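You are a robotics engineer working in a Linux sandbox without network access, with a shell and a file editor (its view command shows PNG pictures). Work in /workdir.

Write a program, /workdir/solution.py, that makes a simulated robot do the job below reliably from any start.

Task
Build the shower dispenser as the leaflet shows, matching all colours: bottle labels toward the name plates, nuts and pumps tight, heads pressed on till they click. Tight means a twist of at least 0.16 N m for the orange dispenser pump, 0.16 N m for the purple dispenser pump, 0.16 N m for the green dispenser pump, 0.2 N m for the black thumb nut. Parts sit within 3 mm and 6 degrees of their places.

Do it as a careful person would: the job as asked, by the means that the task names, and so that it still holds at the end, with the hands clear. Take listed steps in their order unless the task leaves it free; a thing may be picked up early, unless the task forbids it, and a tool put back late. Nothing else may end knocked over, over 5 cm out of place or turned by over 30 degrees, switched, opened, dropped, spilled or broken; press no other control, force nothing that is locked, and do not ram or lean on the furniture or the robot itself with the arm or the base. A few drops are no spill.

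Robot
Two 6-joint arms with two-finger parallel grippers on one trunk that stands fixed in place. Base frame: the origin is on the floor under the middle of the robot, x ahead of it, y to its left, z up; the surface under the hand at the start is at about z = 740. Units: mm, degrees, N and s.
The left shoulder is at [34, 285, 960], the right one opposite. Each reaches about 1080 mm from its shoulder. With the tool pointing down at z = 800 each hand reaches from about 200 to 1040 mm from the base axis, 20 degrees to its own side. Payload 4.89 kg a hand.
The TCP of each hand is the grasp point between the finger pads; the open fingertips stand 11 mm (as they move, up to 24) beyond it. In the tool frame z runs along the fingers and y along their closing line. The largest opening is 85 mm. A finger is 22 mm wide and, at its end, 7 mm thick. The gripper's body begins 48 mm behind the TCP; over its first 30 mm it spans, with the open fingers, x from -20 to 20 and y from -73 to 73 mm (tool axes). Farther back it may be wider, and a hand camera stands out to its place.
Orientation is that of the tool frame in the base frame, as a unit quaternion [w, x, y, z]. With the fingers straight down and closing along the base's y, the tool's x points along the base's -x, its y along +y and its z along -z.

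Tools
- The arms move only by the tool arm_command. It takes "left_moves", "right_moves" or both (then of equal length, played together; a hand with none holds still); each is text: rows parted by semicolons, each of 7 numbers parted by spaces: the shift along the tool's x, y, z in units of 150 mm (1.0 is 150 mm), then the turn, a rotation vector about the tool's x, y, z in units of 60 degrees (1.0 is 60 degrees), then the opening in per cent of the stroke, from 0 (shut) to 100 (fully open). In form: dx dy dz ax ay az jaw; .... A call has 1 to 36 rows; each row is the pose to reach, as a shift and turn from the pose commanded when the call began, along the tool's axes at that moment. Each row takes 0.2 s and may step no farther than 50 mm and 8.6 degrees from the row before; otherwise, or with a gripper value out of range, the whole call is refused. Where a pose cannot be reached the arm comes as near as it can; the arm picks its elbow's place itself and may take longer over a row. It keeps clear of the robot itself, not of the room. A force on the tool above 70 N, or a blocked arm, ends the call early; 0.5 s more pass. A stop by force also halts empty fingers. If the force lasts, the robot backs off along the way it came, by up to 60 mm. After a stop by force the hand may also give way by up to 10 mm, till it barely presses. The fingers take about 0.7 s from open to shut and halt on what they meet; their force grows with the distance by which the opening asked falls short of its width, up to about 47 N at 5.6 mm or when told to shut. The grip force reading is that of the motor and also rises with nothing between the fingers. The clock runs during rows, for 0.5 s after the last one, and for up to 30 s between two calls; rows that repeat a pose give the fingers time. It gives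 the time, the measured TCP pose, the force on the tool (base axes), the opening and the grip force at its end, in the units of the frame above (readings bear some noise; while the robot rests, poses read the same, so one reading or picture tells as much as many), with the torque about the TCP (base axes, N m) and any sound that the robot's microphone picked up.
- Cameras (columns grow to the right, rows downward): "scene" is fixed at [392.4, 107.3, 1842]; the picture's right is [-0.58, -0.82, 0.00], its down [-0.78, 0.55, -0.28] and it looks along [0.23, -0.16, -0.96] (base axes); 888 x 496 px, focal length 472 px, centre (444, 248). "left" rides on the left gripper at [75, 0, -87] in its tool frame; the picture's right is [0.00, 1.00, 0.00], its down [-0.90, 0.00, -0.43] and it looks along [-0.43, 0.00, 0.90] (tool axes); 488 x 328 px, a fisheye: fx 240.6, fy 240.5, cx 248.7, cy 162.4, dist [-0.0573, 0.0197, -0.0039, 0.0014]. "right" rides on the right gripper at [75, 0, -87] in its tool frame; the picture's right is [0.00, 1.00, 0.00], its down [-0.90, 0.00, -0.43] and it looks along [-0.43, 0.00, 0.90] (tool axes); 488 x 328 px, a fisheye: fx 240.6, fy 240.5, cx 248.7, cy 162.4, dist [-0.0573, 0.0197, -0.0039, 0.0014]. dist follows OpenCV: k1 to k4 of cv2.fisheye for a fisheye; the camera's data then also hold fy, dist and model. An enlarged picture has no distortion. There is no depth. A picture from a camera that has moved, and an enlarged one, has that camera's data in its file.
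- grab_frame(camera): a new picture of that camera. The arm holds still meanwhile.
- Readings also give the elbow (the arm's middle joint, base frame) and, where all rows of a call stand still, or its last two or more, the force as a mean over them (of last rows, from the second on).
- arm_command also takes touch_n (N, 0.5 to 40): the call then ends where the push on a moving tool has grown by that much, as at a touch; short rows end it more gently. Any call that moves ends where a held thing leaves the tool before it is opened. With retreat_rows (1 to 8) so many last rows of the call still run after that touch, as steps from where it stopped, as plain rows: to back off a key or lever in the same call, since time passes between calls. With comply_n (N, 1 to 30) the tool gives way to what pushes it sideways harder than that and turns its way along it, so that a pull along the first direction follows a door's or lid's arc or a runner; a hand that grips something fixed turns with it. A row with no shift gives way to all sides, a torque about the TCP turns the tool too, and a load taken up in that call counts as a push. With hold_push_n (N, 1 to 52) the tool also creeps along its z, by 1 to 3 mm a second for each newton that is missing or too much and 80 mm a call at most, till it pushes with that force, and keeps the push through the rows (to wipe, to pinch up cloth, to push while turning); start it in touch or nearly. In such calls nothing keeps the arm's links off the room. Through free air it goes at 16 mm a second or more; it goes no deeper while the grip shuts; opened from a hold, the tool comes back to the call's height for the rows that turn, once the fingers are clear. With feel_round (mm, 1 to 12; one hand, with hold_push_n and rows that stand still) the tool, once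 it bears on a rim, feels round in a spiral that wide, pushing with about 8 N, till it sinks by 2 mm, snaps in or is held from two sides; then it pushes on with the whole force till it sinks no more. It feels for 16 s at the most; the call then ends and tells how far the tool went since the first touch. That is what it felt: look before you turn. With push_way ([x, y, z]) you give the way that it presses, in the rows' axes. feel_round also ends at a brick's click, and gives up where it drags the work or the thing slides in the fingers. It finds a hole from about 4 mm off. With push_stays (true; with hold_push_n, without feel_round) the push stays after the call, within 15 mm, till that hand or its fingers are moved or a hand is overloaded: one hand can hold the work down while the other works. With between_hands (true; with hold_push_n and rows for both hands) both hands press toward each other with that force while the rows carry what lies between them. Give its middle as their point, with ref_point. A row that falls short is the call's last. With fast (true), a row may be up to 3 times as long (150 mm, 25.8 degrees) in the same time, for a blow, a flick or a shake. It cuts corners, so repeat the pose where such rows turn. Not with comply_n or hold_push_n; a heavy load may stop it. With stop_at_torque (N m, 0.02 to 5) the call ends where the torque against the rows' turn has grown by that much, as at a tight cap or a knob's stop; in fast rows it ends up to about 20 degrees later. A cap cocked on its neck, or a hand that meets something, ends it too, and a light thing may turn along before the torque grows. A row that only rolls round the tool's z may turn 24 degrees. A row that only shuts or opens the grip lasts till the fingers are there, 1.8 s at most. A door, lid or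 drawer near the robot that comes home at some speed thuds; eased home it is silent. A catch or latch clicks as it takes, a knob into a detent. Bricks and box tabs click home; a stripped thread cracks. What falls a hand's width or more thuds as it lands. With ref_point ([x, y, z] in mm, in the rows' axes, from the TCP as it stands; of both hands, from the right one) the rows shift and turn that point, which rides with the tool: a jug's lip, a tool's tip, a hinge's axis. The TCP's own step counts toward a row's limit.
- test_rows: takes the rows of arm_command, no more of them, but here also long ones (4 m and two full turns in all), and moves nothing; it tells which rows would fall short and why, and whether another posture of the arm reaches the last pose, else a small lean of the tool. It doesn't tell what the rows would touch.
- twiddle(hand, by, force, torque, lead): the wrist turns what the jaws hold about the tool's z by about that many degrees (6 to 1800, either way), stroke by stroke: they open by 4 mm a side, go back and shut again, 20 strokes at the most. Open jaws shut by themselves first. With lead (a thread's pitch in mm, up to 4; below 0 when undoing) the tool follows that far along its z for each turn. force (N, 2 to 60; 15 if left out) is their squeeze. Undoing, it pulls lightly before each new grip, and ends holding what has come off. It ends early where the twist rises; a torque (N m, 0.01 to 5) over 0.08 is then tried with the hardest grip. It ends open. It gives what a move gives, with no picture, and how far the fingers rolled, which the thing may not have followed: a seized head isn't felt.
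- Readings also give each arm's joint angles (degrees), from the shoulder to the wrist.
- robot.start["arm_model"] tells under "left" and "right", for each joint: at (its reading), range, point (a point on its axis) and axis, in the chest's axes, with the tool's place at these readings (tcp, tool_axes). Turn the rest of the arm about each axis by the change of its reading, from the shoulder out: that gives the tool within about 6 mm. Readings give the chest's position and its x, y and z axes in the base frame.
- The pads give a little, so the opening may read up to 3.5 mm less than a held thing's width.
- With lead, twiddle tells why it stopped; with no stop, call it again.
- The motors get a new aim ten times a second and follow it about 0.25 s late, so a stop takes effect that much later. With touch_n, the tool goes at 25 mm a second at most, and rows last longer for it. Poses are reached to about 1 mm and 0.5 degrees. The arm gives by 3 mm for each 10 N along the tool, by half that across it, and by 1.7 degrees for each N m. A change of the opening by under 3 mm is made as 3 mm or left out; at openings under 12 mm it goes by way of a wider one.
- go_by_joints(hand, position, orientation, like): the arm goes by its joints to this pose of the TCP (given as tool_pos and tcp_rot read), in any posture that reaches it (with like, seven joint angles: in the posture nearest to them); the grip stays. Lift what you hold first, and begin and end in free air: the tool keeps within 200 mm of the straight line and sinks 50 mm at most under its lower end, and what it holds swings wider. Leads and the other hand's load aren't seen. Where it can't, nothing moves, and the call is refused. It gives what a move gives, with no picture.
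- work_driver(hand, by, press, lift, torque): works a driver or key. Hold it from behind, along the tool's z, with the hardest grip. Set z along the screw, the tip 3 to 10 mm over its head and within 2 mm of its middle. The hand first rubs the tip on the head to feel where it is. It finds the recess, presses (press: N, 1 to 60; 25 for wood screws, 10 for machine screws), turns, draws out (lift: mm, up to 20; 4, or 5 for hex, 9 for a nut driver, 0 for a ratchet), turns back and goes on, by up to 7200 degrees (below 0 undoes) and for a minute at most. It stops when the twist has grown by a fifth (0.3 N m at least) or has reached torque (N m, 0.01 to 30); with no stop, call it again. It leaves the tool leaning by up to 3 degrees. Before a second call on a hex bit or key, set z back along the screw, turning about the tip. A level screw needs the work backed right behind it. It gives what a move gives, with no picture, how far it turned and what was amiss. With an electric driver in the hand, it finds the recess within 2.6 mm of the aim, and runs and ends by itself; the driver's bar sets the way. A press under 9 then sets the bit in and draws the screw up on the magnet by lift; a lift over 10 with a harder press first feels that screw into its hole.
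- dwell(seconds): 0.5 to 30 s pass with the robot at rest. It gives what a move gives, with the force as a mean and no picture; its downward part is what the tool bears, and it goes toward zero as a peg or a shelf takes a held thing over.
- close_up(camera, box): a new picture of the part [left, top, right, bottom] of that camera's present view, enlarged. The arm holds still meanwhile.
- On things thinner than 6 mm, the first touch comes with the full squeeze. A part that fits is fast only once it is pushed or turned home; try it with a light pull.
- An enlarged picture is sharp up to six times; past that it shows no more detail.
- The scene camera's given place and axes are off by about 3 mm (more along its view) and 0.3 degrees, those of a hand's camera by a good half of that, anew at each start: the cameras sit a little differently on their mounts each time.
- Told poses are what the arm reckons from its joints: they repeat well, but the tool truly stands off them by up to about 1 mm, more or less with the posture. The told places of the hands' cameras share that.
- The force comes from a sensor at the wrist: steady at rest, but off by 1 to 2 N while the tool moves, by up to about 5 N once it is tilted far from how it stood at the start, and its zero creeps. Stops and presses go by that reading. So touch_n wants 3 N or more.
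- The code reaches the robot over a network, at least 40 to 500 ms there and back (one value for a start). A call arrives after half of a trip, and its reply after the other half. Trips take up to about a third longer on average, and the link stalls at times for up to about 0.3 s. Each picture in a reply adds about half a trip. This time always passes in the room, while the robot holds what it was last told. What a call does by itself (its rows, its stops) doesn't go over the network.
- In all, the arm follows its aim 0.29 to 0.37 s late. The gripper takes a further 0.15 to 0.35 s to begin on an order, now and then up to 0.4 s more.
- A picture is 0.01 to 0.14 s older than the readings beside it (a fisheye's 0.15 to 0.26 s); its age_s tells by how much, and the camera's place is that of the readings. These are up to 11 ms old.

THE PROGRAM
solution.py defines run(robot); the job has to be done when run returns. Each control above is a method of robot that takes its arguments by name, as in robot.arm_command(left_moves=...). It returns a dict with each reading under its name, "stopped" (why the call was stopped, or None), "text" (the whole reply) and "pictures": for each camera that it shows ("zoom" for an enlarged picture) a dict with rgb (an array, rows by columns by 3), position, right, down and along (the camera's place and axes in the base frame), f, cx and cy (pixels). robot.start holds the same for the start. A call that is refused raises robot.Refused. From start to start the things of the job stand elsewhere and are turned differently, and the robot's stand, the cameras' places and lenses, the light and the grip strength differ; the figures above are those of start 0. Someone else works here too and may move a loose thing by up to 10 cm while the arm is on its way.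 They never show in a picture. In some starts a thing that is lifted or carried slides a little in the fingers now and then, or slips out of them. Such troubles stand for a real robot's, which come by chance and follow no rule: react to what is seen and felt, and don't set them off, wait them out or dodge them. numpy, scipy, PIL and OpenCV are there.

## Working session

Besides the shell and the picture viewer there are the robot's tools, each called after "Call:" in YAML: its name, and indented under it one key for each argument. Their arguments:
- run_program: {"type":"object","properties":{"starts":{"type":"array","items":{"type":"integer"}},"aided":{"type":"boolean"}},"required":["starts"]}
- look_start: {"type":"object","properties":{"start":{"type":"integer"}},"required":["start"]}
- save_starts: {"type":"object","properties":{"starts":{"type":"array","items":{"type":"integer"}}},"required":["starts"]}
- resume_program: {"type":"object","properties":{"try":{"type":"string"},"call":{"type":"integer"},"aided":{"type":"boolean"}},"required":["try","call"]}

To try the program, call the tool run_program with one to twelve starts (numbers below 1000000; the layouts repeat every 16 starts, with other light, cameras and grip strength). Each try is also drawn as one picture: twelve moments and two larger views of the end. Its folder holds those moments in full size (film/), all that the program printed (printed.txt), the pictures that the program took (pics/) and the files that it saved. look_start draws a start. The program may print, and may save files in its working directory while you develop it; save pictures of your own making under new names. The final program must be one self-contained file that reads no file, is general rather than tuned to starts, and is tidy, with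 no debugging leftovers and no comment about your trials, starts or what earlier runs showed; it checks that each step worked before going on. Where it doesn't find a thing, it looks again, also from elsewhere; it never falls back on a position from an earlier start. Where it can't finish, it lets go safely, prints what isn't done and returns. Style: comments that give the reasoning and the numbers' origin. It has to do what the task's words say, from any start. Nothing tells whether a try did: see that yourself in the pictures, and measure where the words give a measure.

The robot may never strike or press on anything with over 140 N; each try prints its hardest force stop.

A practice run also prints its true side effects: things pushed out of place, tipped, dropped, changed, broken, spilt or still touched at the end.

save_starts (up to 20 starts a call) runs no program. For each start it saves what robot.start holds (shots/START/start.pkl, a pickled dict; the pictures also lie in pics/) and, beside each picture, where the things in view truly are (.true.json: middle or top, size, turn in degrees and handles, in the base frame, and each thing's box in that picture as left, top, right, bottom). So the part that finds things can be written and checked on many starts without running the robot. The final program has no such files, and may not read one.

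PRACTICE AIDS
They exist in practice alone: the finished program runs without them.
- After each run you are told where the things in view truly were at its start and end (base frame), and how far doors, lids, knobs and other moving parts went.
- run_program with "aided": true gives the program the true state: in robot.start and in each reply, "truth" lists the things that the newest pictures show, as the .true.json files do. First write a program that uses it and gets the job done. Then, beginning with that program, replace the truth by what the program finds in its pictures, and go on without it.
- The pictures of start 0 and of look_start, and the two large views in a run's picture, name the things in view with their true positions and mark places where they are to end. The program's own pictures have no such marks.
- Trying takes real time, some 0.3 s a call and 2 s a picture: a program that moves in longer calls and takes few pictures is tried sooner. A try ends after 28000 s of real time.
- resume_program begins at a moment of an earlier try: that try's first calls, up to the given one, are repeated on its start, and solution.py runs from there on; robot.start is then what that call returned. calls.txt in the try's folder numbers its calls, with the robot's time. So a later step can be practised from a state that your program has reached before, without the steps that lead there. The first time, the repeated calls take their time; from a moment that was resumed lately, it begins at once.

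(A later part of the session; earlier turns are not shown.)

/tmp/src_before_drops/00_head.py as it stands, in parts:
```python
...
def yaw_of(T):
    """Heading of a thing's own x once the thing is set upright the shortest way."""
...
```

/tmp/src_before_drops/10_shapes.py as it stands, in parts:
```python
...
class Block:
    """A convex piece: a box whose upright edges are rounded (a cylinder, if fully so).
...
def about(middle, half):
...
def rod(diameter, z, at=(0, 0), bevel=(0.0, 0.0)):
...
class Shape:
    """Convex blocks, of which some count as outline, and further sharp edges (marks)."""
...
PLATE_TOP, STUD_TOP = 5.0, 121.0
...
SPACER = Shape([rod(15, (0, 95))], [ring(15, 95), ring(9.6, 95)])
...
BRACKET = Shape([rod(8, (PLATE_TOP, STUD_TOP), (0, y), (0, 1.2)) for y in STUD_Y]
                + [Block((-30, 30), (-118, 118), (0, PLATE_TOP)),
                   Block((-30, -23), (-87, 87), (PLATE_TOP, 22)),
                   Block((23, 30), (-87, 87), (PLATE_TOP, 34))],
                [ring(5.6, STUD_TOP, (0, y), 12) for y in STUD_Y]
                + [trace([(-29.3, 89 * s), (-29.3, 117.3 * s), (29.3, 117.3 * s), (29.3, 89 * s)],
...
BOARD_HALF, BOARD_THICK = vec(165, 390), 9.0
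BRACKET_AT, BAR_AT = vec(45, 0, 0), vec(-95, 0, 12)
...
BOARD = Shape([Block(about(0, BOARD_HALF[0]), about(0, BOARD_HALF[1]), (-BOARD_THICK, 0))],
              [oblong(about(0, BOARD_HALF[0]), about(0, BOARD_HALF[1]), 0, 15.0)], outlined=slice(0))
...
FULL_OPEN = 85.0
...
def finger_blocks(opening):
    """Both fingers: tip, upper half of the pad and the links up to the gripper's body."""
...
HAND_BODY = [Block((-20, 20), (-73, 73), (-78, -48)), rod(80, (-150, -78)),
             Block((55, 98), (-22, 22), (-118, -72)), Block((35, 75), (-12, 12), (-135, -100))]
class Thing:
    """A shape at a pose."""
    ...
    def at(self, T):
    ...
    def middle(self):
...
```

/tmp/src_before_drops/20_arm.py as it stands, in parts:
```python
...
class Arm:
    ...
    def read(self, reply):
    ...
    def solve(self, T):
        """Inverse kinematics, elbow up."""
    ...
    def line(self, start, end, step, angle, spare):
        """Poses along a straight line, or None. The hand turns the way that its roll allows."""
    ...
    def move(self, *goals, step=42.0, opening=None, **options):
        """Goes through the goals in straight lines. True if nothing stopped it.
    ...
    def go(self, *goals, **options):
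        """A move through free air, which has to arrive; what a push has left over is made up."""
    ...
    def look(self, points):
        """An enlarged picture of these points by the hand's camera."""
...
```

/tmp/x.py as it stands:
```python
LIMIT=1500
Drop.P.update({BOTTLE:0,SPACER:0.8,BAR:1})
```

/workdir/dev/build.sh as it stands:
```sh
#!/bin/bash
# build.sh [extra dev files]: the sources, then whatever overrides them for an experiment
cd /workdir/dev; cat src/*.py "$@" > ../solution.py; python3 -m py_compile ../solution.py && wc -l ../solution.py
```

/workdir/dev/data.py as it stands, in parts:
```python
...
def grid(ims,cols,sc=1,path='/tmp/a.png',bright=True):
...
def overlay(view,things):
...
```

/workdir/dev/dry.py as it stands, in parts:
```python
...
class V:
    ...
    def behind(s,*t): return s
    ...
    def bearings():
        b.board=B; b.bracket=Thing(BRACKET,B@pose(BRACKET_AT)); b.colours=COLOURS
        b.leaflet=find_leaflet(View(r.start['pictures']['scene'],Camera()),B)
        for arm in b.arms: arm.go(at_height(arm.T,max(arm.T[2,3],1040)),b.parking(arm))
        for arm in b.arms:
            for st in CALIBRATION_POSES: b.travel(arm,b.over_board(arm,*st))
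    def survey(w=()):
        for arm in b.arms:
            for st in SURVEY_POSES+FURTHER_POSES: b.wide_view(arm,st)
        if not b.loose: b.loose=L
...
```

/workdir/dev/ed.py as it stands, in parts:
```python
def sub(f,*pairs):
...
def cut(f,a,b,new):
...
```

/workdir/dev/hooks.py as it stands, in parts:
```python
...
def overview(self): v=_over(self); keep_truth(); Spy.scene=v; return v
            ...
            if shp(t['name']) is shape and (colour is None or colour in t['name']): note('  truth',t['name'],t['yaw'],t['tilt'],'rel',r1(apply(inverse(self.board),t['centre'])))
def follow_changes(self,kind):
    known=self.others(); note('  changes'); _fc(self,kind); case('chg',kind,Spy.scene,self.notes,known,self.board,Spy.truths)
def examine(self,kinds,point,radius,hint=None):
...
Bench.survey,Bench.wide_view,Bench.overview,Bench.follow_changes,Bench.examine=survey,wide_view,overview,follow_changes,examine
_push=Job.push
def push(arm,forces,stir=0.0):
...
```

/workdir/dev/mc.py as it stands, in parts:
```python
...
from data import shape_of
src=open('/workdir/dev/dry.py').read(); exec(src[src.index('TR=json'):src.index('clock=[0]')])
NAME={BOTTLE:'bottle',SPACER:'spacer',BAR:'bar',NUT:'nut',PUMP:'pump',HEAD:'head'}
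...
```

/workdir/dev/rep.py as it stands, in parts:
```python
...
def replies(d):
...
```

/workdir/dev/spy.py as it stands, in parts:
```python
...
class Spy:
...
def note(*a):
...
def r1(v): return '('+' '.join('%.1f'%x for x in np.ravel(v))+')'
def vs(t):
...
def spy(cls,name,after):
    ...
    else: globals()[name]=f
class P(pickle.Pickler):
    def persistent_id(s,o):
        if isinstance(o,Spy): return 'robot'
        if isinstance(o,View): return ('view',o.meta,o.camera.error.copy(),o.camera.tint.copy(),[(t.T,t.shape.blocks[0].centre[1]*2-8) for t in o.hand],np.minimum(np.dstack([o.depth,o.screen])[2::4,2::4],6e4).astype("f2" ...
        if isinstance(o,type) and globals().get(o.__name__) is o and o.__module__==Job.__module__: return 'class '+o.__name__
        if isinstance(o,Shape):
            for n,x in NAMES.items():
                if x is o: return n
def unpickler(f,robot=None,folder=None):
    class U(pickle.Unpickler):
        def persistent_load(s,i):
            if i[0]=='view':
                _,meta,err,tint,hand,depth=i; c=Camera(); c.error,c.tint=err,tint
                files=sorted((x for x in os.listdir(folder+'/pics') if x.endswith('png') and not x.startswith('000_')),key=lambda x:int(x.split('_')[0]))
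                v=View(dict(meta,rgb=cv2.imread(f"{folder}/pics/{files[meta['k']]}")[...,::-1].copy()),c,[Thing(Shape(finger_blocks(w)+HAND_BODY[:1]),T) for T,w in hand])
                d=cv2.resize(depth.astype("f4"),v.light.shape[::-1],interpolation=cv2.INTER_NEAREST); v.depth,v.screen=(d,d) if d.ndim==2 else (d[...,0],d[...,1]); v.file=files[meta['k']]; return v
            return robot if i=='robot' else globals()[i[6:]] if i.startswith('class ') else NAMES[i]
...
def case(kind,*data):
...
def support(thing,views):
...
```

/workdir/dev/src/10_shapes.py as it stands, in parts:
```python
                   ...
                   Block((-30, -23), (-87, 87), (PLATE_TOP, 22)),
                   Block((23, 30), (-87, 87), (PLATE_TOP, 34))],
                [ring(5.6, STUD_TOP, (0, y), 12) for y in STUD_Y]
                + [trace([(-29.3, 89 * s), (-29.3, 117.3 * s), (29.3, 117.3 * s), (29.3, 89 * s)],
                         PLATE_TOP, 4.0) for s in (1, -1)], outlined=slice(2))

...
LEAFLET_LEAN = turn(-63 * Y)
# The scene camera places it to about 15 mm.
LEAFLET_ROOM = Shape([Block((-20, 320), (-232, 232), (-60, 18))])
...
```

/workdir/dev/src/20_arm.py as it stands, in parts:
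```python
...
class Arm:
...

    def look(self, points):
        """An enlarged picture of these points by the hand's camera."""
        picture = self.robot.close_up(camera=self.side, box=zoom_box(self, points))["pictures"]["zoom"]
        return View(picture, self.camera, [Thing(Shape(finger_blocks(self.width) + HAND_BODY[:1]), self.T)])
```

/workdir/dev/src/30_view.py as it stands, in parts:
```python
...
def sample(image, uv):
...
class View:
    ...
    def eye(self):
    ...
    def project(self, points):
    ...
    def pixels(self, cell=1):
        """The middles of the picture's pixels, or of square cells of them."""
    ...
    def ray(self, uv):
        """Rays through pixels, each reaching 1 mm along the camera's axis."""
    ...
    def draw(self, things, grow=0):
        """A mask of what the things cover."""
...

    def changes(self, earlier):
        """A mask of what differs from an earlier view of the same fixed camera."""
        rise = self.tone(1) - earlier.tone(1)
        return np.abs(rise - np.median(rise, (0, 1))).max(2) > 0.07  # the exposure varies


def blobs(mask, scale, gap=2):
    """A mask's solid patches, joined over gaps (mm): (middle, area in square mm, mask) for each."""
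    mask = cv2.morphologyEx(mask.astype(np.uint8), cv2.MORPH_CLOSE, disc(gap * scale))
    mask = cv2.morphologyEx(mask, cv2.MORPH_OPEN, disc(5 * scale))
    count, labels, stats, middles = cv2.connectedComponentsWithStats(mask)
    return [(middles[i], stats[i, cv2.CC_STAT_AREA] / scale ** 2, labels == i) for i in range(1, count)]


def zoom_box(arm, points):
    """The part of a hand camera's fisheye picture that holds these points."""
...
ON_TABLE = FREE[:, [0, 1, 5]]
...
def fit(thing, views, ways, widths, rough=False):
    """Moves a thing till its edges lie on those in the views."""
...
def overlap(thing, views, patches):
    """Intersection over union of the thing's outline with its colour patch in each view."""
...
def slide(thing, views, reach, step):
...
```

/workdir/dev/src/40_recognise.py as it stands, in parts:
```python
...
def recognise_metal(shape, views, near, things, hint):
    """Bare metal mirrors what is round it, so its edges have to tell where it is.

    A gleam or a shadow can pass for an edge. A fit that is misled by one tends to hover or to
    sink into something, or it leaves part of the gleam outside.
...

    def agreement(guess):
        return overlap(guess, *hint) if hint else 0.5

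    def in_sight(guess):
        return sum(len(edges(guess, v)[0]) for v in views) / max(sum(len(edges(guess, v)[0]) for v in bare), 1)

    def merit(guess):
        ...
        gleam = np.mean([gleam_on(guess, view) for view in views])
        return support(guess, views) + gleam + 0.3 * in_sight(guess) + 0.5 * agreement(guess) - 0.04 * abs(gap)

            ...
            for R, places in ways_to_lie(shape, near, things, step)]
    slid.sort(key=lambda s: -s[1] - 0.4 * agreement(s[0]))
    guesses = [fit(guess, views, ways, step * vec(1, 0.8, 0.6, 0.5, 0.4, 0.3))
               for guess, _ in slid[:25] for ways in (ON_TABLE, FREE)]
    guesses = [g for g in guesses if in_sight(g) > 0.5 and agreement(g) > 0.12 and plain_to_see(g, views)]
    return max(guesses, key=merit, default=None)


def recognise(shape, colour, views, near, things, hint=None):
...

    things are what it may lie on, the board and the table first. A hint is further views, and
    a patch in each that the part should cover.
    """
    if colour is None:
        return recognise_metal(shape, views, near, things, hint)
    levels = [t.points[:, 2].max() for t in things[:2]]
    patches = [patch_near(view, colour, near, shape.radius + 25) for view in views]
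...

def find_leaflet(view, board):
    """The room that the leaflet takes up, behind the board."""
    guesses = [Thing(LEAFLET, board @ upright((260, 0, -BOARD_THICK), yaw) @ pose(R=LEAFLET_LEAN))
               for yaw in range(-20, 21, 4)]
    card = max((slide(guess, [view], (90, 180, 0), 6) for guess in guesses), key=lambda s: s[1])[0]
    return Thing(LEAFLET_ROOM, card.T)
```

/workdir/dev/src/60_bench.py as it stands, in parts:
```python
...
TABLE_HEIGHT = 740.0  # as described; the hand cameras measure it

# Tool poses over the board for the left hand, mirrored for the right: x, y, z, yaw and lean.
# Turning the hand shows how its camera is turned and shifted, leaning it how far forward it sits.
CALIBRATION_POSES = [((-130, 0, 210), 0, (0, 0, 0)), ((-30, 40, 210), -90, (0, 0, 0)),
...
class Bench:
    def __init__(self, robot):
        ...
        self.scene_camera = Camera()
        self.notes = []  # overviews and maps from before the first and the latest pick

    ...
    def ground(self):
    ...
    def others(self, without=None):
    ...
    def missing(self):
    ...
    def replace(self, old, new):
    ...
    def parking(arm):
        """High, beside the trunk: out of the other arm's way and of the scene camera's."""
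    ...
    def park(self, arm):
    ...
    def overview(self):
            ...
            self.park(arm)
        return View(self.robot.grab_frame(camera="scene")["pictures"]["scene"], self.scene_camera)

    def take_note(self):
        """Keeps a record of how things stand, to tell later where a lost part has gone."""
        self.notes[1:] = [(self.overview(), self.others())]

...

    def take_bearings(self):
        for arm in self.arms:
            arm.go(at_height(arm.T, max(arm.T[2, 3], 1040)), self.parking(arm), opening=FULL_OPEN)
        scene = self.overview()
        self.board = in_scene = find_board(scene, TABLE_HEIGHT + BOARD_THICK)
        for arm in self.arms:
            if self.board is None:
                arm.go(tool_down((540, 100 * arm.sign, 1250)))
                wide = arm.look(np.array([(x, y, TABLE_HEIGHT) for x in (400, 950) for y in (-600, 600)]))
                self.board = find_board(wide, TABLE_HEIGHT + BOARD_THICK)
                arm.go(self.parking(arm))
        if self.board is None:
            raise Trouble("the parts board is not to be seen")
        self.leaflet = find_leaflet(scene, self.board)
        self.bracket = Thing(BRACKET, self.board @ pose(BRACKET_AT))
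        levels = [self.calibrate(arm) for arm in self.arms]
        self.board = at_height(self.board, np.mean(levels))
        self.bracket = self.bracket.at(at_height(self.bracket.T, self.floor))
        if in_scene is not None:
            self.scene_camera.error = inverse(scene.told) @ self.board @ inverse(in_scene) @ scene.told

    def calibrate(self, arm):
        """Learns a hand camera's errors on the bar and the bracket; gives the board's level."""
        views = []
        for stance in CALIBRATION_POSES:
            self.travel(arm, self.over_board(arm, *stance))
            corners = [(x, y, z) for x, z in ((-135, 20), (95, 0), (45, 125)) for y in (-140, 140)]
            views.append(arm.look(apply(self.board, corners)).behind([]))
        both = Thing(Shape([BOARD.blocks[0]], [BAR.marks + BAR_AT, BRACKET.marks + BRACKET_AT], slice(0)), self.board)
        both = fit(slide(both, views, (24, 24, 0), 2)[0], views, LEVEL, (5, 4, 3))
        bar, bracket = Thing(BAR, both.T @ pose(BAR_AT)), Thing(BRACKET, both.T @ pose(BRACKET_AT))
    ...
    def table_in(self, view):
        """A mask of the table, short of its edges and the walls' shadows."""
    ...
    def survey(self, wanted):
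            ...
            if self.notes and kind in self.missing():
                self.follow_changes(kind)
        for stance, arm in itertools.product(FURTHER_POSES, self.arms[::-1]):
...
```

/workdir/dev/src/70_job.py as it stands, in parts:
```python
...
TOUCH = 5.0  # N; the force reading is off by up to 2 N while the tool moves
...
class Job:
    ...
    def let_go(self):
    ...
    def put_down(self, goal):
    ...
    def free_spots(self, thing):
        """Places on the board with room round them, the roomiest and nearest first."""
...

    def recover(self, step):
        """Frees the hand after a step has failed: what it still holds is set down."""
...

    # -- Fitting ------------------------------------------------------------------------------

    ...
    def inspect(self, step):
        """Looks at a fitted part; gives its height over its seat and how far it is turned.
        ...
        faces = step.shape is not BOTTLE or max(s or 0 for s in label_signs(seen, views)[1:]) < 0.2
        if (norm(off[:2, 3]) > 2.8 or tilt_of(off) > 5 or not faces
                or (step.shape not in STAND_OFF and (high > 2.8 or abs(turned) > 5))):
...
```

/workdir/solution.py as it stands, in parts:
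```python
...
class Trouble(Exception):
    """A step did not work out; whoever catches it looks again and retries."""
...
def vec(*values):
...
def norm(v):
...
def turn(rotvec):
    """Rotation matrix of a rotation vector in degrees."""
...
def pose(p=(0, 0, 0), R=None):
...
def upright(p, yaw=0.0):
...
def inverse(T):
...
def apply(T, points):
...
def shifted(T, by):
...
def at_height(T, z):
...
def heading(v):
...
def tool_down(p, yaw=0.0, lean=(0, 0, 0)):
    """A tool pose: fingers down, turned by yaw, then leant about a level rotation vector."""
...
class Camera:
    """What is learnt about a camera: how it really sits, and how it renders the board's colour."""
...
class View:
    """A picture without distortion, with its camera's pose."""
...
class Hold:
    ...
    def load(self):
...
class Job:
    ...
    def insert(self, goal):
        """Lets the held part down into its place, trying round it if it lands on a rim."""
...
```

View /tmp/a.png

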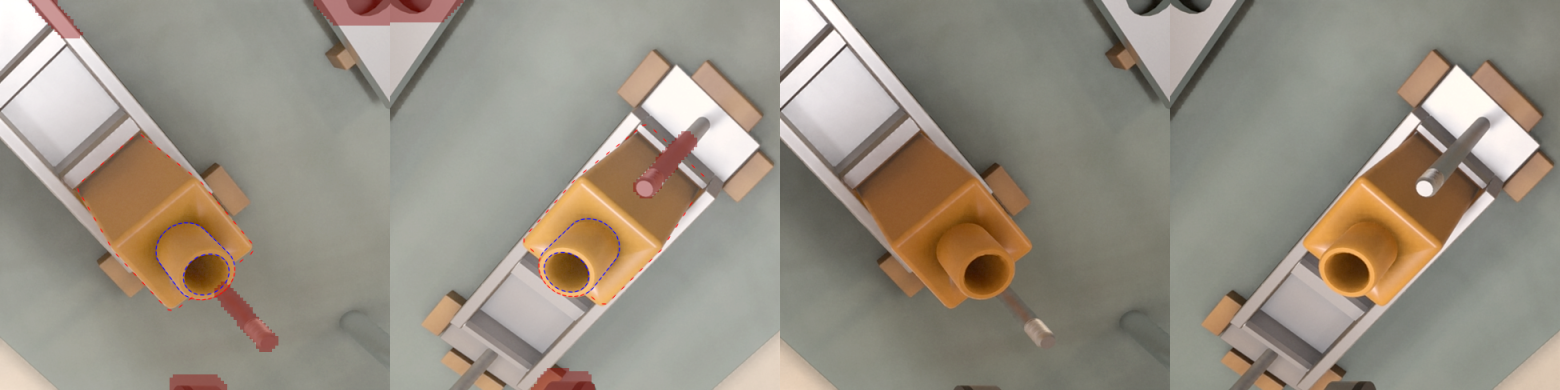

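```bash
cd /workdir/dev; cat > /tmp/x2.py <<'E'
_fb=find_board
def find_board(v,l):
    r=_fb(v,l); print('board',r1(r[:3,3]),yaw_of(r)); find_board.v=v; find_board.r=r; return r
_cal=calibrate
def calibrate(things,views,camera,widths):
    r=_cal(things,views,camera,widths); print([vs(t) for t in things],'->',[vs(t) for t in r],[round(support(t,views),2) for t in r])
    from data import overlay,grid
    grid([overlay(x,r) for x in views]+[overlay(find_board.v,[Thing(BOARD,find_board.r)])[:488,200:688]],3,0.9)
    return r
E
./build.sh spy.py hooks.py drop.py /tmp/x.py /tmp/x2.py; python3 replay.py 017_start52 99
```

```text
2382 ../solution.py
board (579.4 -35.6 749.0) 1.2814926211518796
['-bar (506.4 -36.2 766.3) yaw 1.3 tilt 0.0 | err (-83.6 3.8 1.3) dyaw 1.3 ttilt 0'] -> ['-bar (506.7 -37.1 767.3) yaw 2.5 tilt 0.0 | err (-83.3 2.9 2.3) dyaw 2.5 ttilt 0'] [0.31]
['-bar (506.7 -37.1 767.3) yaw 2.5 tilt 0.0 | err (-83.3 2.9 2.3) dyaw 2.5 ttilt 0', '-bracket (650.4 -33.1 811.8) yaw 1.3 tilt 0.0 | err (-79.6 6.9 2.8) dyaw 1.3 ttilt 0'] -> ['-bar (506.5 -37.4 768.3) yaw 2.6 tilt 0.0 | err (-83.5 2.6 3.3) dyaw 2.6 ttilt 0', '-bracket (651.2 -33.7 812.8) yaw 1.7 tilt 0.0 | err (-78.8 6.3 3.8) dyaw 1.7 ttilt 0'] [0.31, 0.28]
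the bracket is not to be seen
Not done: orange bottle, purple bottle, green bottle, right spacer, left spacer, lock bar, left nut, right nut, orange pump, purple pump, green pump, orange head, purple head, green head
clock 40.2 calls 15
```

View /tmp/a.png

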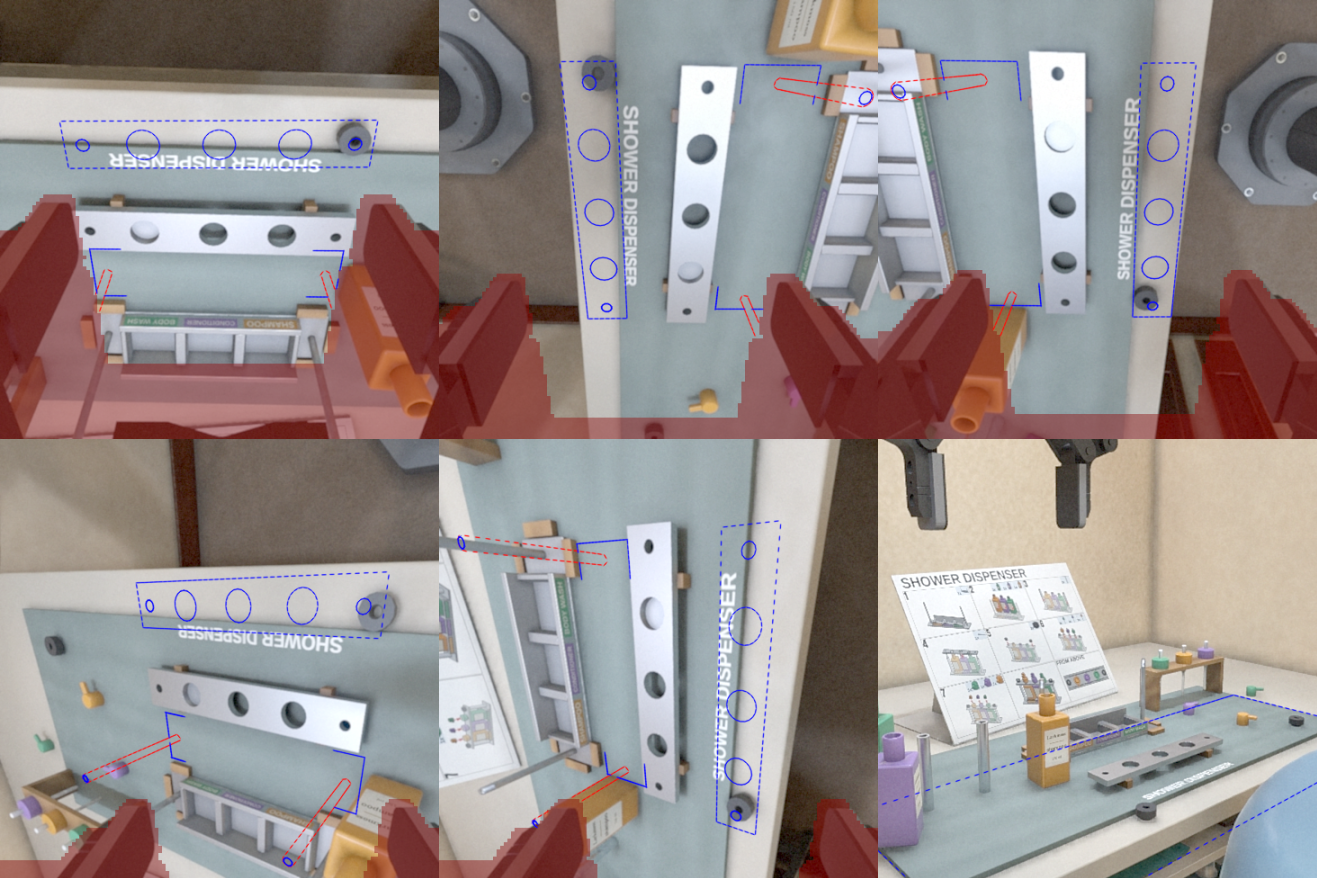

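Call:
save_starts:
  starts: [48,50,51,52,53,54,55,56,57,58,60,61,62,63,64,65,66,67,68,69]

```text
shots/48: start.pkl, pics/000_scene.true.json, pics/000_right.true.json, pics/000_left.true.json
shots/50: start.pkl, pics/000_scene.true.json, pics/000_right.true.json, pics/000_left.true.json
shots/51: start.pkl, pics/000_scene.true.json, pics/000_right.true.json, pics/000_left.true.json
shots/52: start.pkl, pics/000_scene.true.json, pics/000_right.true.json, pics/000_left.true.json
shots/53: start.pkl, pics/000_scene.true.json, pics/000_right.true.json, pics/000_left.true.json
shots/54: start.pkl, pics/000_scene.true.json, pics/000_right.true.json, pics/000_left.true.json
shots/55: start.pkl, pics/000_scene.true.json, pics/000_right.true.json, pics/000_left.true.json
shots/56: start.pkl, pics/000_scene.true.json, pics/000_right.true.json, pics/000_left.true.json
shots/57: start.pkl, pics/000_scene.true.json, pics/000_right.true.json, pics/000_left.true.json
shots/58: start.pkl, pics/000_scene.true.json, pics/000_right.true.json, pics/000_left.true.json
shots/60: start.pkl, pics/000_scene.true.json, pics/000_right.true.json, pics/000_left.true.json
shots/61: start.pkl, pics/000_scene.true.json, pics/000_right.true.json, pics/000_left.true.json
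shots/62: start.pkl, pics/000_scene.true.json, pics/000_right.true.json, pics/000_left.true.json
shots/63: start.pkl, pics/000_scene.true.json, pics/000_right.true.json, pics/000_left.true.json
shots/64: start.pkl, pics/000_scene.true.json, pics/000_right.true.json, pics/000_left.true.json
shots/65: start.pkl, pics/000_scene.true.json, pics/000_right.true.json, pics/000_left.true.json
shots/66: start.pkl, pics/000_scene.true.json, pics/000_right.true.json, pics/000_left.true.json
shots/67: start.pkl, pics/000_scene.true.json, pics/000_right.true.json, pics/000_left.true.json
shots/68: start.pkl, pics/000_scene.true.json, pics/000_right.true.json, pics/000_left.true.json
shots/69: start.pkl, pics/000_scene.true.json, pics/000_right.true.json, pics/000_left.true.json
```

Call:
save_starts:
  starts: [70,71,72,73,74,75,76,77,78,79,80,81,82,83,84,85,86,87,88,89]

```text
shots/70: start.pkl, pics/000_scene.true.json, pics/000_right.true.json, pics/000_left.true.json
shots/71: start.pkl, pics/000_scene.true.json, pics/000_right.true.json, pics/000_left.true.json
shots/72: start.pkl, pics/000_scene.true.json, pics/000_right.true.json, pics/000_left.true.json
shots/73: start.pkl, pics/000_scene.true.json, pics/000_right.true.json, pics/000_left.true.json
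shots/74: start.pkl, pics/000_scene.true.json, pics/000_right.true.json, pics/000_left.true.json
shots/75: start.pkl, pics/000_scene.true.json, pics/000_right.true.json, pics/000_left.true.json
shots/76: start.pkl, pics/000_scene.true.json, pics/000_right.true.json, pics/000_left.true.json
shots/77: start.pkl, pics/000_scene.true.json, pics/000_right.true.json, pics/000_left.true.json
shots/78: start.pkl, pics/000_scene.true.json, pics/000_right.true.json, pics/000_left.true.json
shots/79: start.pkl, pics/000_scene.true.json, pics/000_right.true.json, pics/000_left.true.json
shots/80: start.pkl, pics/000_scene.true.json, pics/000_right.true.json, pics/000_left.true.json
shots/81: start.pkl, pics/000_scene.true.json, pics/000_right.true.json, pics/000_left.true.json
shots/82: start.pkl, pics/000_scene.true.json, pics/000_right.true.json, pics/000_left.true.json
shots/83: start.pkl, pics/000_scene.true.json, pics/000_right.true.json, pics/000_left.true.json
shots/84: start.pkl, pics/000_scene.true.json, pics/000_right.true.json, pics/000_left.true.json
shots/85: start.pkl, pics/000_scene.true.json, pics/000_right.true.json, pics/000_left.true.json
shots/86: start.pkl, pics/000_scene.true.json, pics/000_right.true.json, pics/000_left.true.json
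shots/87: start.pkl, pics/000_scene.true.json, pics/000_right.true.json, pics/000_left.true.json
shots/88: start.pkl, pics/000_scene.true.json, pics/000_right.true.json, pics/000_left.true.json
shots/89: start.pkl, pics/000_scene.true.json, pics/000_right.true.json, pics/000_left.true.json
```

```bash
cd /workdir/dev; ./build.sh; cat > t_scene.py <<'E'
import sys,glob,pickle,os,json; sys.path.insert(0,'/workdir'); sys.path.insert(0,'/workdir/dev')
from solution import *
import solution as S
TR=json.load(open('/workdir/dev/truth0.json'))
def starts():
    out={int(os.path.basename(os.path.dirname(f))):pickle.load(open(f,'rb')) for f in glob.glob('/workdir/shots/*/start.pkl')}
    for f in glob.glob('/workdir/runs/01[127]_*/replies.pkl'):
        out.setdefault(int(f.split('start')[1].split('/')[0]),pickle.load(open(f,'rb'))[3])
    return dict(sorted(out.items()))
def B0(s): return vec(*[t for t in TR[str(s%16)] if 'board' in t['name']][0]['centre'][:2],749)
if __name__=='__main__':
  cams=[]
  for s,st in starts().items():
    p=st['pictures']['scene']; b=find_board(View(p,Camera()),749); rel=np.array(p['position'])-B0(s)
    for side in('left','right'):
        q=st['pictures'][side]; w,x,y,z=st[side+'_tcp_rot']; T=pose(st[side+'_tool_pos'],Rotation.from_quat([x,y,z,w]).as_matrix())
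        C=inverse(T)@pose(q['position'],np.array([q[k] for k in('right','down','along')]).T); cams.append([*C[:3,3],*C[:3,2],*C[:3,0],q['f'],*q['rgb'].shape[:2],q.get('model')=='fisheye'])
    err=None if b is None else np.round(b[:2,3]-B0(s)[:2])
    print(s,np.round(rel).astype(int),'f%.0f'%p['f'],p['rgb'].shape[:2] if p['rgb'].shape[:2]!=(496,888) else '',p.get('model',''),'' if err is not None and norm(err)<12 else f'BAD {err}',end=' | ')
  print(); print(np.min(cams,0).round(2),np.max(cams,0).round(2))
E
python3 t_scene.py
```

```text
2190 ../solution.py
0 [-243  197 1093] f472    | 1 [-360 -174 1076] f681    | 2 [-393  104 1062] f597   BAD [12.  1.] | 3 [-267  176 1146] f580    | 4 [-206  -38 1080] f681    | 5 [-279  125 1044] f522    | 6 [-325  499 1401] f616    | 7 [-200 -100 1052] f528    | 8 [-358  -81  979] f681   BAD [-6. 14.] | 9 [-305  159 1077] f546    | 10 [-258  -98 1096] f530    | 11 [-408 -276 1397] f681    | 12 [-408 -361 1387] f656    | 13 [-510 -346 1379] f681    | 14 [-278  108 1085] f591    | 15 [-327  264 1066] f510    | 16 [-235  210 1091] f470    | 18 [-261  155 1091] f469    | 19 [-327 -114 1133] f614    | 21 [-318  139 1018] f514    | 24 [-226  249  986] f438   BAD [  7. -14.] | 25 [-317  280 1416] f680    | 26 [-260 -182 1084] f541    | 29 [-388  160 1086] f592    | 30 [-312  220 1053] f471    | 31 [-244   77 1114] f495   BAD [11.  5.] | 32 [-330   48 1095] f649    | 33 [-644   32  754] f399    | 34 [-338  -26 1085] f681    | 35 [-643  -52  756] f318   BAD [ 8. 10.] | 37 [-290   70 1034] f514    | 38 [-444  158 1079] f619    | 40 [-298  -36 1004] f681    | 41 [-196  249 1080] f438    | 42 [-325  197 1061] f527    | 44 [-299   42 1097] f632    | 45 [-229    9 1127] f482    | 46 [-293  252 1048] f558    | 48 [-262  134 1102] f518    | 49 [-549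 -168 1384] f681   BAD [ -9. -10.] | 50 [-226   24 1110] f656    | 51 [-380  115 1127] f599    | 52 [-657  605  345] f681    | 53 [-285 -167 1046] f521    | 54 [-402   67 1102] f678    | 55 [-642  -12  756] f351    | 56 [-252  109 1006] f464    | 57 [-596   34  751] f302    | 58 [-225   98 1099] f572    | 59 [-400  135 1037] f575    | 60 [-391 -213 1154] f519    | 61 [-218 -188 1123] f572    | 62 [-399 -115 1057] f681    | 63 [-222   36 1120] f427    | 64 [-230   99 1113] f527    | 65 [-285   52 1101] f629    | 66 [-458   43 1041] f681    | 67 [-397  -65 1483] f681    | 68 [-360   72 1027] f652    | 69 [-358 -139 1372] f681    | 70 [-240  346 1094] f443    | 71 [-188 -270 1020] f510    | 72 [-428   19 1328] f681    | 73 [-415   40 1052] f555    | 74 [-233 -213 1082] f555    | 75 [-206  -74 1103] f504    | 76 [-241  133 1096] f517    | 77 [-287  292 1058] f592    | 78 [-230  180 1084] f454    | 79 [-227 -249 1096] f637    | 80 [-240  122 1108] f515    | 81 [-234 -326 1068] f675   BAD [-93. -99.] | 82 [-421  -84 1053] f500    | 83 [-375  130 1127] f647    | 84 [-236   -1 1073] f681    | 85 [-221   -5 1050] f492    | 86 [-277   45 1138] f556    | 87 [-224 -177 1036] f534    | 88 [-266    1 1014] f681    | 89 [-269  210 1076] f602    | 
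[ 7.482e+01  1.000e-01 -8.790e+01 -4.300e-01 -0.000e+00  9.000e-01
 -0.000e+00  1.000e+00 -0.000e+00  2.406e+02  3.280e+02  4.880e+02
  1.000e+00] [ 7.620e+01  1.450e+00 -8.700e+01 -4.300e-01  0.000e+00  9.000e-01
  0.000e+00  1.000e+00  0.000e+00  2.406e+02  3.280e+02  4.880e+02
  1.000e+00]
```

```bash
cd /workdir/dev; cat > /tmp/e.py <<'E'
from ed import *
sub('10_shapes.py','''                   Block((23, 30), (-87, 87), (PLATE_TOP, 34))],
''','''                   Block((23, 30), (-87, 87), (PLATE_TOP, 34))]
                + [Block((-23, 23), about(y, half), (PLATE_TOP, 20))  # the walls between the bays
                   for y, half in ((-84, 3), (-29, 6), (29, 6), (84, 3))],
''')
sub('20_arm.py','''    def look(self, points):
        """An enlarged picture of these points by the hand's camera."""
        picture = self.robot.close_up(camera=self.side, box=zoom_box(self, points))["pictures"]["zoom"]
        return View(picture, self.camera, [Thing(Shape(finger_blocks(self.width) + HAND_BODY[:1]), self.T)])
''','''    def look(self, points):
        """An enlarged picture of these points by the hand's camera."""
        picture = self.robot.close_up(camera=self.side, box=zoom_box(self, points))["pictures"]["zoom"]
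        return View(picture, self.camera, [Thing(Shape(finger_blocks(self.width) + HAND_BODY[:1]), self.T)])

    def outline(self):
        """Things that between them take in the whole arm."""
        balls = self.solve(self.T).balls
        return [Thing(Shape(finger_blocks(self.width) + HAND_BODY), self.T)] + [
            Thing(Shape([rod(140, (-65, 65))]), pose(p)) for p in [*balls, *np.linspace(balls[-1], self.shoulder, 5)]]
''')
cut('30_view.py','    def changes(self, earlier):','def blobs(','''    def changes(self, earlier):
        """By what share each pixel differs from an earlier picture of the same fixed camera."""
        rise = cv2.GaussianBlur(np.log((self.rgb + 20) / (earlier + np.float32(20))), (0, 0), 1)
        return np.abs(rise - np.median(rise, (0, 1))).max(2)  # the exposure varies


''')
sub('40_recognise.py',
'''    def agreement(guess):
        return overlap(guess, *hint) if hint else 0.5

''','',
'0.5 * agreement(guess) - 0.04','0.5 * overlap(guess, *hint) - 0.04',
'0.4 * agreement(s[0])','0.4 * overlap(s[0], *hint)',
'agreement(g) > 0.12','overlap(g, *hint) > 0.12',
'''    a patch in each that the part should cover.
    """
    if colour is None:
        return recognise_metal(shape, views, near, things, hint)
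''','''    a patch in each that the part should cover; without one, too much would pass for bare metal.
    """
    if colour is None:
        return hint and recognise_metal(shape, views, near, things, hint)
''')
cut('40_recognise.py','def find_board(','\n\ndef find_leaflet','''def find_board(views, level):
    """The board's pose from wide views: an oblong of its size that is less red than the table
    round it, with the bright bar and bracket on it."""
    cell, yaws, scores = 5.0, range(-16, 17, 2), 0
    x, y = np.meshgrid(np.arange(200, 1150, cell), np.arange(-800, 800, cell), indexing="ij")
    offsets = np.stack(np.meshgrid(np.arange(-330, 331, cell), np.arange(-470, 471, cell), indexing="ij"), -1)

    def rise(image, yaw, middle, half):
        beyond = (np.abs(offsets @ turn(yaw * Z)[:2, :2] - middle[:2]) - half).max(2)
        outside, inside = (beyond > 0) & (beyond < 25), (beyond < 0) & (beyond > -25)
        return cv2.filter2D(image, -1, (inside / inside.sum() - outside / outside.sum()).astype(np.float32))

    for view in views:
        uv = view.project(np.stack([x, y, np.full_like(x, level)], -1))
        red, light = sample(view.chroma[..., 0], uv), sample(view.light, uv)
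        red = np.clip(red - np.percentile(red, 60), -0.2, 0.0)
        light = np.clip(light - cv2.medianBlur((light * 40).astype(np.uint8), 31) / np.float32(40), 0.0, 0.4)
        scores += np.array([0.2 * (rise(light, yaw, BAR_AT, (20, 118)) + rise(light, yaw, BRACKET_AT, (30, 118)))
                            - rise(red, yaw, np.zeros(3), BOARD_HALF) for yaw in yaws])
    k, i, j = np.unravel_index(scores.argmax(), scores.shape)
    if scores.max() < 0.05 * len(views):
        raise Trouble("the parts board is not to be seen")
    return fit(Thing(BOARD, upright((x[i, j], y[i, j], level), yaws[k])), views, ON_TABLE, (12, 9, 6, 5)).T
''')
sub('40_recognise.py','def find_leaflet(view, board):','def find_leaflet(views, board):','slide(guess, [view], (90, 180, 0), 6)','slide(guess, views, (90, 180, 0), 6)')
sub('10_shapes.py','# The scene camera places it to about 15 mm.','# Wide views place it to about 15 mm.')
sub('60_bench.py',
'''
# Tool poses over the board for''','''# Places high over the table, and forward leans, from which the left hand looks for the board.
LOOKOUTS = [((480, 150, 1230), 17), ((540, 60, 1200), 5)]

# Tool poses over the board for''',
"self.notes = []  # overviews and maps from before the first and the latest pick","self.notes = []  # the scene camera's picture and the map before each pick",
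'''        return View(self.robot.grab_frame(camera="scene")["pictures"]["scene"], self.scene_camera)
''','''        picture = self.robot.grab_frame(camera="scene")["pictures"]["scene"]
        return View(picture, self.scene_camera, [thing for arm in self.arms for thing in arm.outline()])
''',
'self.notes[1:] = [(self.overview(), self.others())]','self.notes.append((self.overview().rgb.astype(np.uint8), self.others()))')
cut('60_bench.py','    def take_bearings(','    def calibrate(','''    def take_bearings(self):
        """Finds the board, the leaflet and the bracket, and learns the cameras' errors."""
        for arm in self.arms:
            arm.go(at_height(arm.T, max(arm.T[2, 3], 1040)), self.parking(arm), opening=FULL_OPEN)
        scene = self.overview().behind([])
        views = [scene]
        table = np.array([(x, y, TABLE_HEIGHT) for x in (400, 1100) for y in (-520, 520)])
        for place, lean in LOOKOUTS:
            for arm in self.arms:
                arm.camera.error = np.eye(4)
                arm.go(tool_down(vec(1, arm.sign, 1) * place, 0, -lean * Y))
                views.append(arm.look(table).behind([]))
                arm.go(self.parking(arm))
            try:
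                self.board = find_board(views, TABLE_HEIGHT + BOARD_THICK)
                self.leaflet = find_leaflet(views, self.board)
                self.bracket = Thing(BRACKET, self.board @ pose(BRACKET_AT))
                level = np.mean([self.calibrate(arm) for arm in self.arms])
                break
            except Trouble as trouble:
                print(trouble)
                for arm in self.arms:
                    self.park(arm)
        else:
            raise Trouble("nothing can be done without the bracket")
        self.board, self.bracket = at_height(self.board, level), self.bracket.at(at_height(self.bracket.T, level))
        in_scene = fit(Thing(BOARD, self.board), [scene], ON_TABLE, (12, 9, 6, 5)).T
        self.scene_camera.error = inverse(scene.told) @ self.board @ inverse(in_scene) @ scene.told

''')
cut('60_bench.py','    def follow_changes(','    def survey(','''    def follow_changes(self, shape, colour):
        """Seeks a part where the table looks different than it did, from the latest note back.

        A pixel's noise is up to 7 %, a part's soft shadow up to 20 %.
        """
        known, tried = self.others(), []
        view = self.overview().behind(known, self.ground())
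        scale, table = float(view.scale(self.board[:3, 3])), self.table_in(view)
        for earlier, things in self.notes[::-1]:
            # The part may well lie across its old place, so that is left in.
            moved = [t for these, those in ((known, things), (things, known)) for t in these
                     if all(u.shape is not t.shape or norm(u.middle - t.middle) > 5 for u in those)
                     and (these is known or (t.shape, t.colour) != (shape, colour))]
            change = view.changes(earlier) * table * ~view.draw(moved, 5 * scale)
            patches = [b for b in blobs(change > 0.07, scale, 8) if b[1] > 150 and change[b[2]].max() > 0.2]
            for uv, _, mask in sorted(patches, key=lambda b: -b[1]):
                point = view.eye + view.ray(uv) * (np.median(view.depth[mask]) - 8)
                if (shape, colour) not in self.missing() or len(tried) > 5:
                    return
                if all(norm(point - p) > 25 for p in tried):
                    tried.append(point)
                    close = np.linalg.norm(view.pixels() - uv, axis=2) < (shape.radius + 30) * scale
                    self.examine([(shape, colour)], point, shape.radius + 8, ([view], [(change > 0.07) & close]))

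''')
sub('60_bench.py','self.follow_changes(kind)','self.follow_changes(*kind)')
cut('70_job.py','    def recover(self, step):','    # -- Fitting','''    def free_hand(self, step):
        """Sets down what the hand still holds after a step has failed."""
        bench, hold = self.bench, self.hold
        loose = step.name not in bench.fitted
        if loose and hold.firm:
            home = hold.thing.T
            if hold.thing.shape is SPACER:  # its peg is as hard to hit as its stud
                home = upright(self.free_spots(hold.thing)[0], yaw_of(hold.arm.T @ hold.part))
            with contextlib.suppress(Trouble):
                self.put_down(home)
        if self.hold and loose and hold.firm:  # no way home: down to whatever lies under it
            drop = apply(hold.arm.T, hold.load)[:, 2].min() - bench.floor + BOARD_THICK
            with contextlib.suppress(Trouble):
                hold.arm.move(shifted(hold.arm.T, -drop * Z), touch_n=TOUCH)
        if self.hold:
            with contextlib.suppress(Trouble):
                self.let_go()

    def recover(self, step):
        """Frees the hand, and finds a lost part: till it is on the map, a hand might run into it."""
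        bench, hold = self.bench, self.hold
        kind, seat = (step.shape, step.colour), bench.bracket.T @ step.seat
        if hold:
            over_seat = norm((hold.arm.T @ hold.part - seat)[:2, 3]) < 25
            self.free_hand(step)
            if over_seat and kind in bench.missing() and step.name not in bench.fitted:
                bench.fitted[step.name] = Thing(step.shape, seat, step.colour)  # it may have fallen in
                with contextlib.suppress(Trouble):
                    self.inspect(step)
        if kind in bench.missing():
            with contextlib.suppress(Trouble):
                bench.survey([kind])

''')
sub('70_job.py','if (norm(off[:2, 3]) > 2.8 or','if (norm((seen.middle - part.middle)[:2]) > 2.8 or')
E
PYTHONPATH=. python3 /tmp/e.py
python3 - <<'E'
h=open('/workdir/dev/hooks.py').read()
h=h.replace("def follow_changes(self,kind):\n    known=self.others(); note('  changes'); _fc(self,kind)","def follow_changes(self,*kind):\n    known=self.others(); note('  changes'); _fc(self,*kind)")
h=h.replace("_push=Job.push","spy(None,'find_board',lambda r,v,l:case('board',v,r) or r1(r[:3,3])+' %.1f'%yaw_of(r))\nspy(None,'find_leaflet',lambda r,v,b:case('leaf',v,r) or r1(apply(inverse(b),r.T[:3,3]))+' %.0f'%heading(r.T[:3,1]))\n_push=Job.push")
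open('/workdir/dev/hooks.py','w').write(h)
s=open('/workdir/dev/spy.py').read()
s=s.replace("for t in o.hand]","for t in o.hand if len(o.hand)==1]")
s=s.replace("        if isinstance(o,Spy): return 'robot'\n","        if isinstance(o,Spy): return 'robot'\n        if isinstance(o,np.ndarray) and o.dtype==np.uint8 and o.ndim==3 and o.size>1e6 and id(o) in P.ids: return ('rgb',P.ids[id(o)])\n")
s=s.replace("class P(pickle.Pickler):\n","class P(pickle.Pickler):\n    ids={}\n")
s=s.replace("            if i[0]=='view':\n","            if i[0]=='rgb':\n                files=sorted((x for x in os.listdir(folder+'/pics') if x.endswith('png') and not x.startswith('000_')),key=lambda x:int(x.split('_')[0]))\n                return cv2.imread(f'{folder}/pics/{files[i[1]]}')[...,::-1].copy()\n            if i[0]=='view':\n")
s+="\n_tn=Bench.take_note\ndef take_note(self): _tn(self); P.ids[id(self.notes[-1][0])]=Spy.pics-1\nBench.take_note=take_note\n"
open('/workdir/dev/spy.py','w').write(s)
d=open('/workdir/dev/dry.py').read()
d=d.replace("find_leaflet(View(r.start['pictures']['scene'],Camera()),B)","find_leaflet([View(r.start['pictures']['scene'],Camera())],B)")
open('/workdir/dev/dry.py','w').write(d)
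E
cat > /tmp/x.py <<'E'
def build(self): self.bench.take_bearings()
Job.build=build
E
./build.sh spy.py hooks.py /tmp/x.py; python3 - <<'E'
import sys,pickle; sys.path.insert(0,'/workdir')
from solution import *
class R: start=pickle.load(open('/workdir/shots/0/start.pkl','rb'))
b=Bench(R)
for a in b.arms:
    for p,l in LOOKOUTS:
        T=tool_down(vec(1,a.sign,1)*p,0,-l*Y); print(a.solve(T).spare,a.solve(T).balls[:,2].max(),bool(a.line(b.parking(a),T,42,7.5,.1)))
E
```

```text
2382 ../solution.py
14.647577081479858 1485.3333698421304 True
13.479482191535013 1465.983984390496 True
14.650551651480054 1485.3333698421304 True
13.472295669940658 1465.983984390496 True
```

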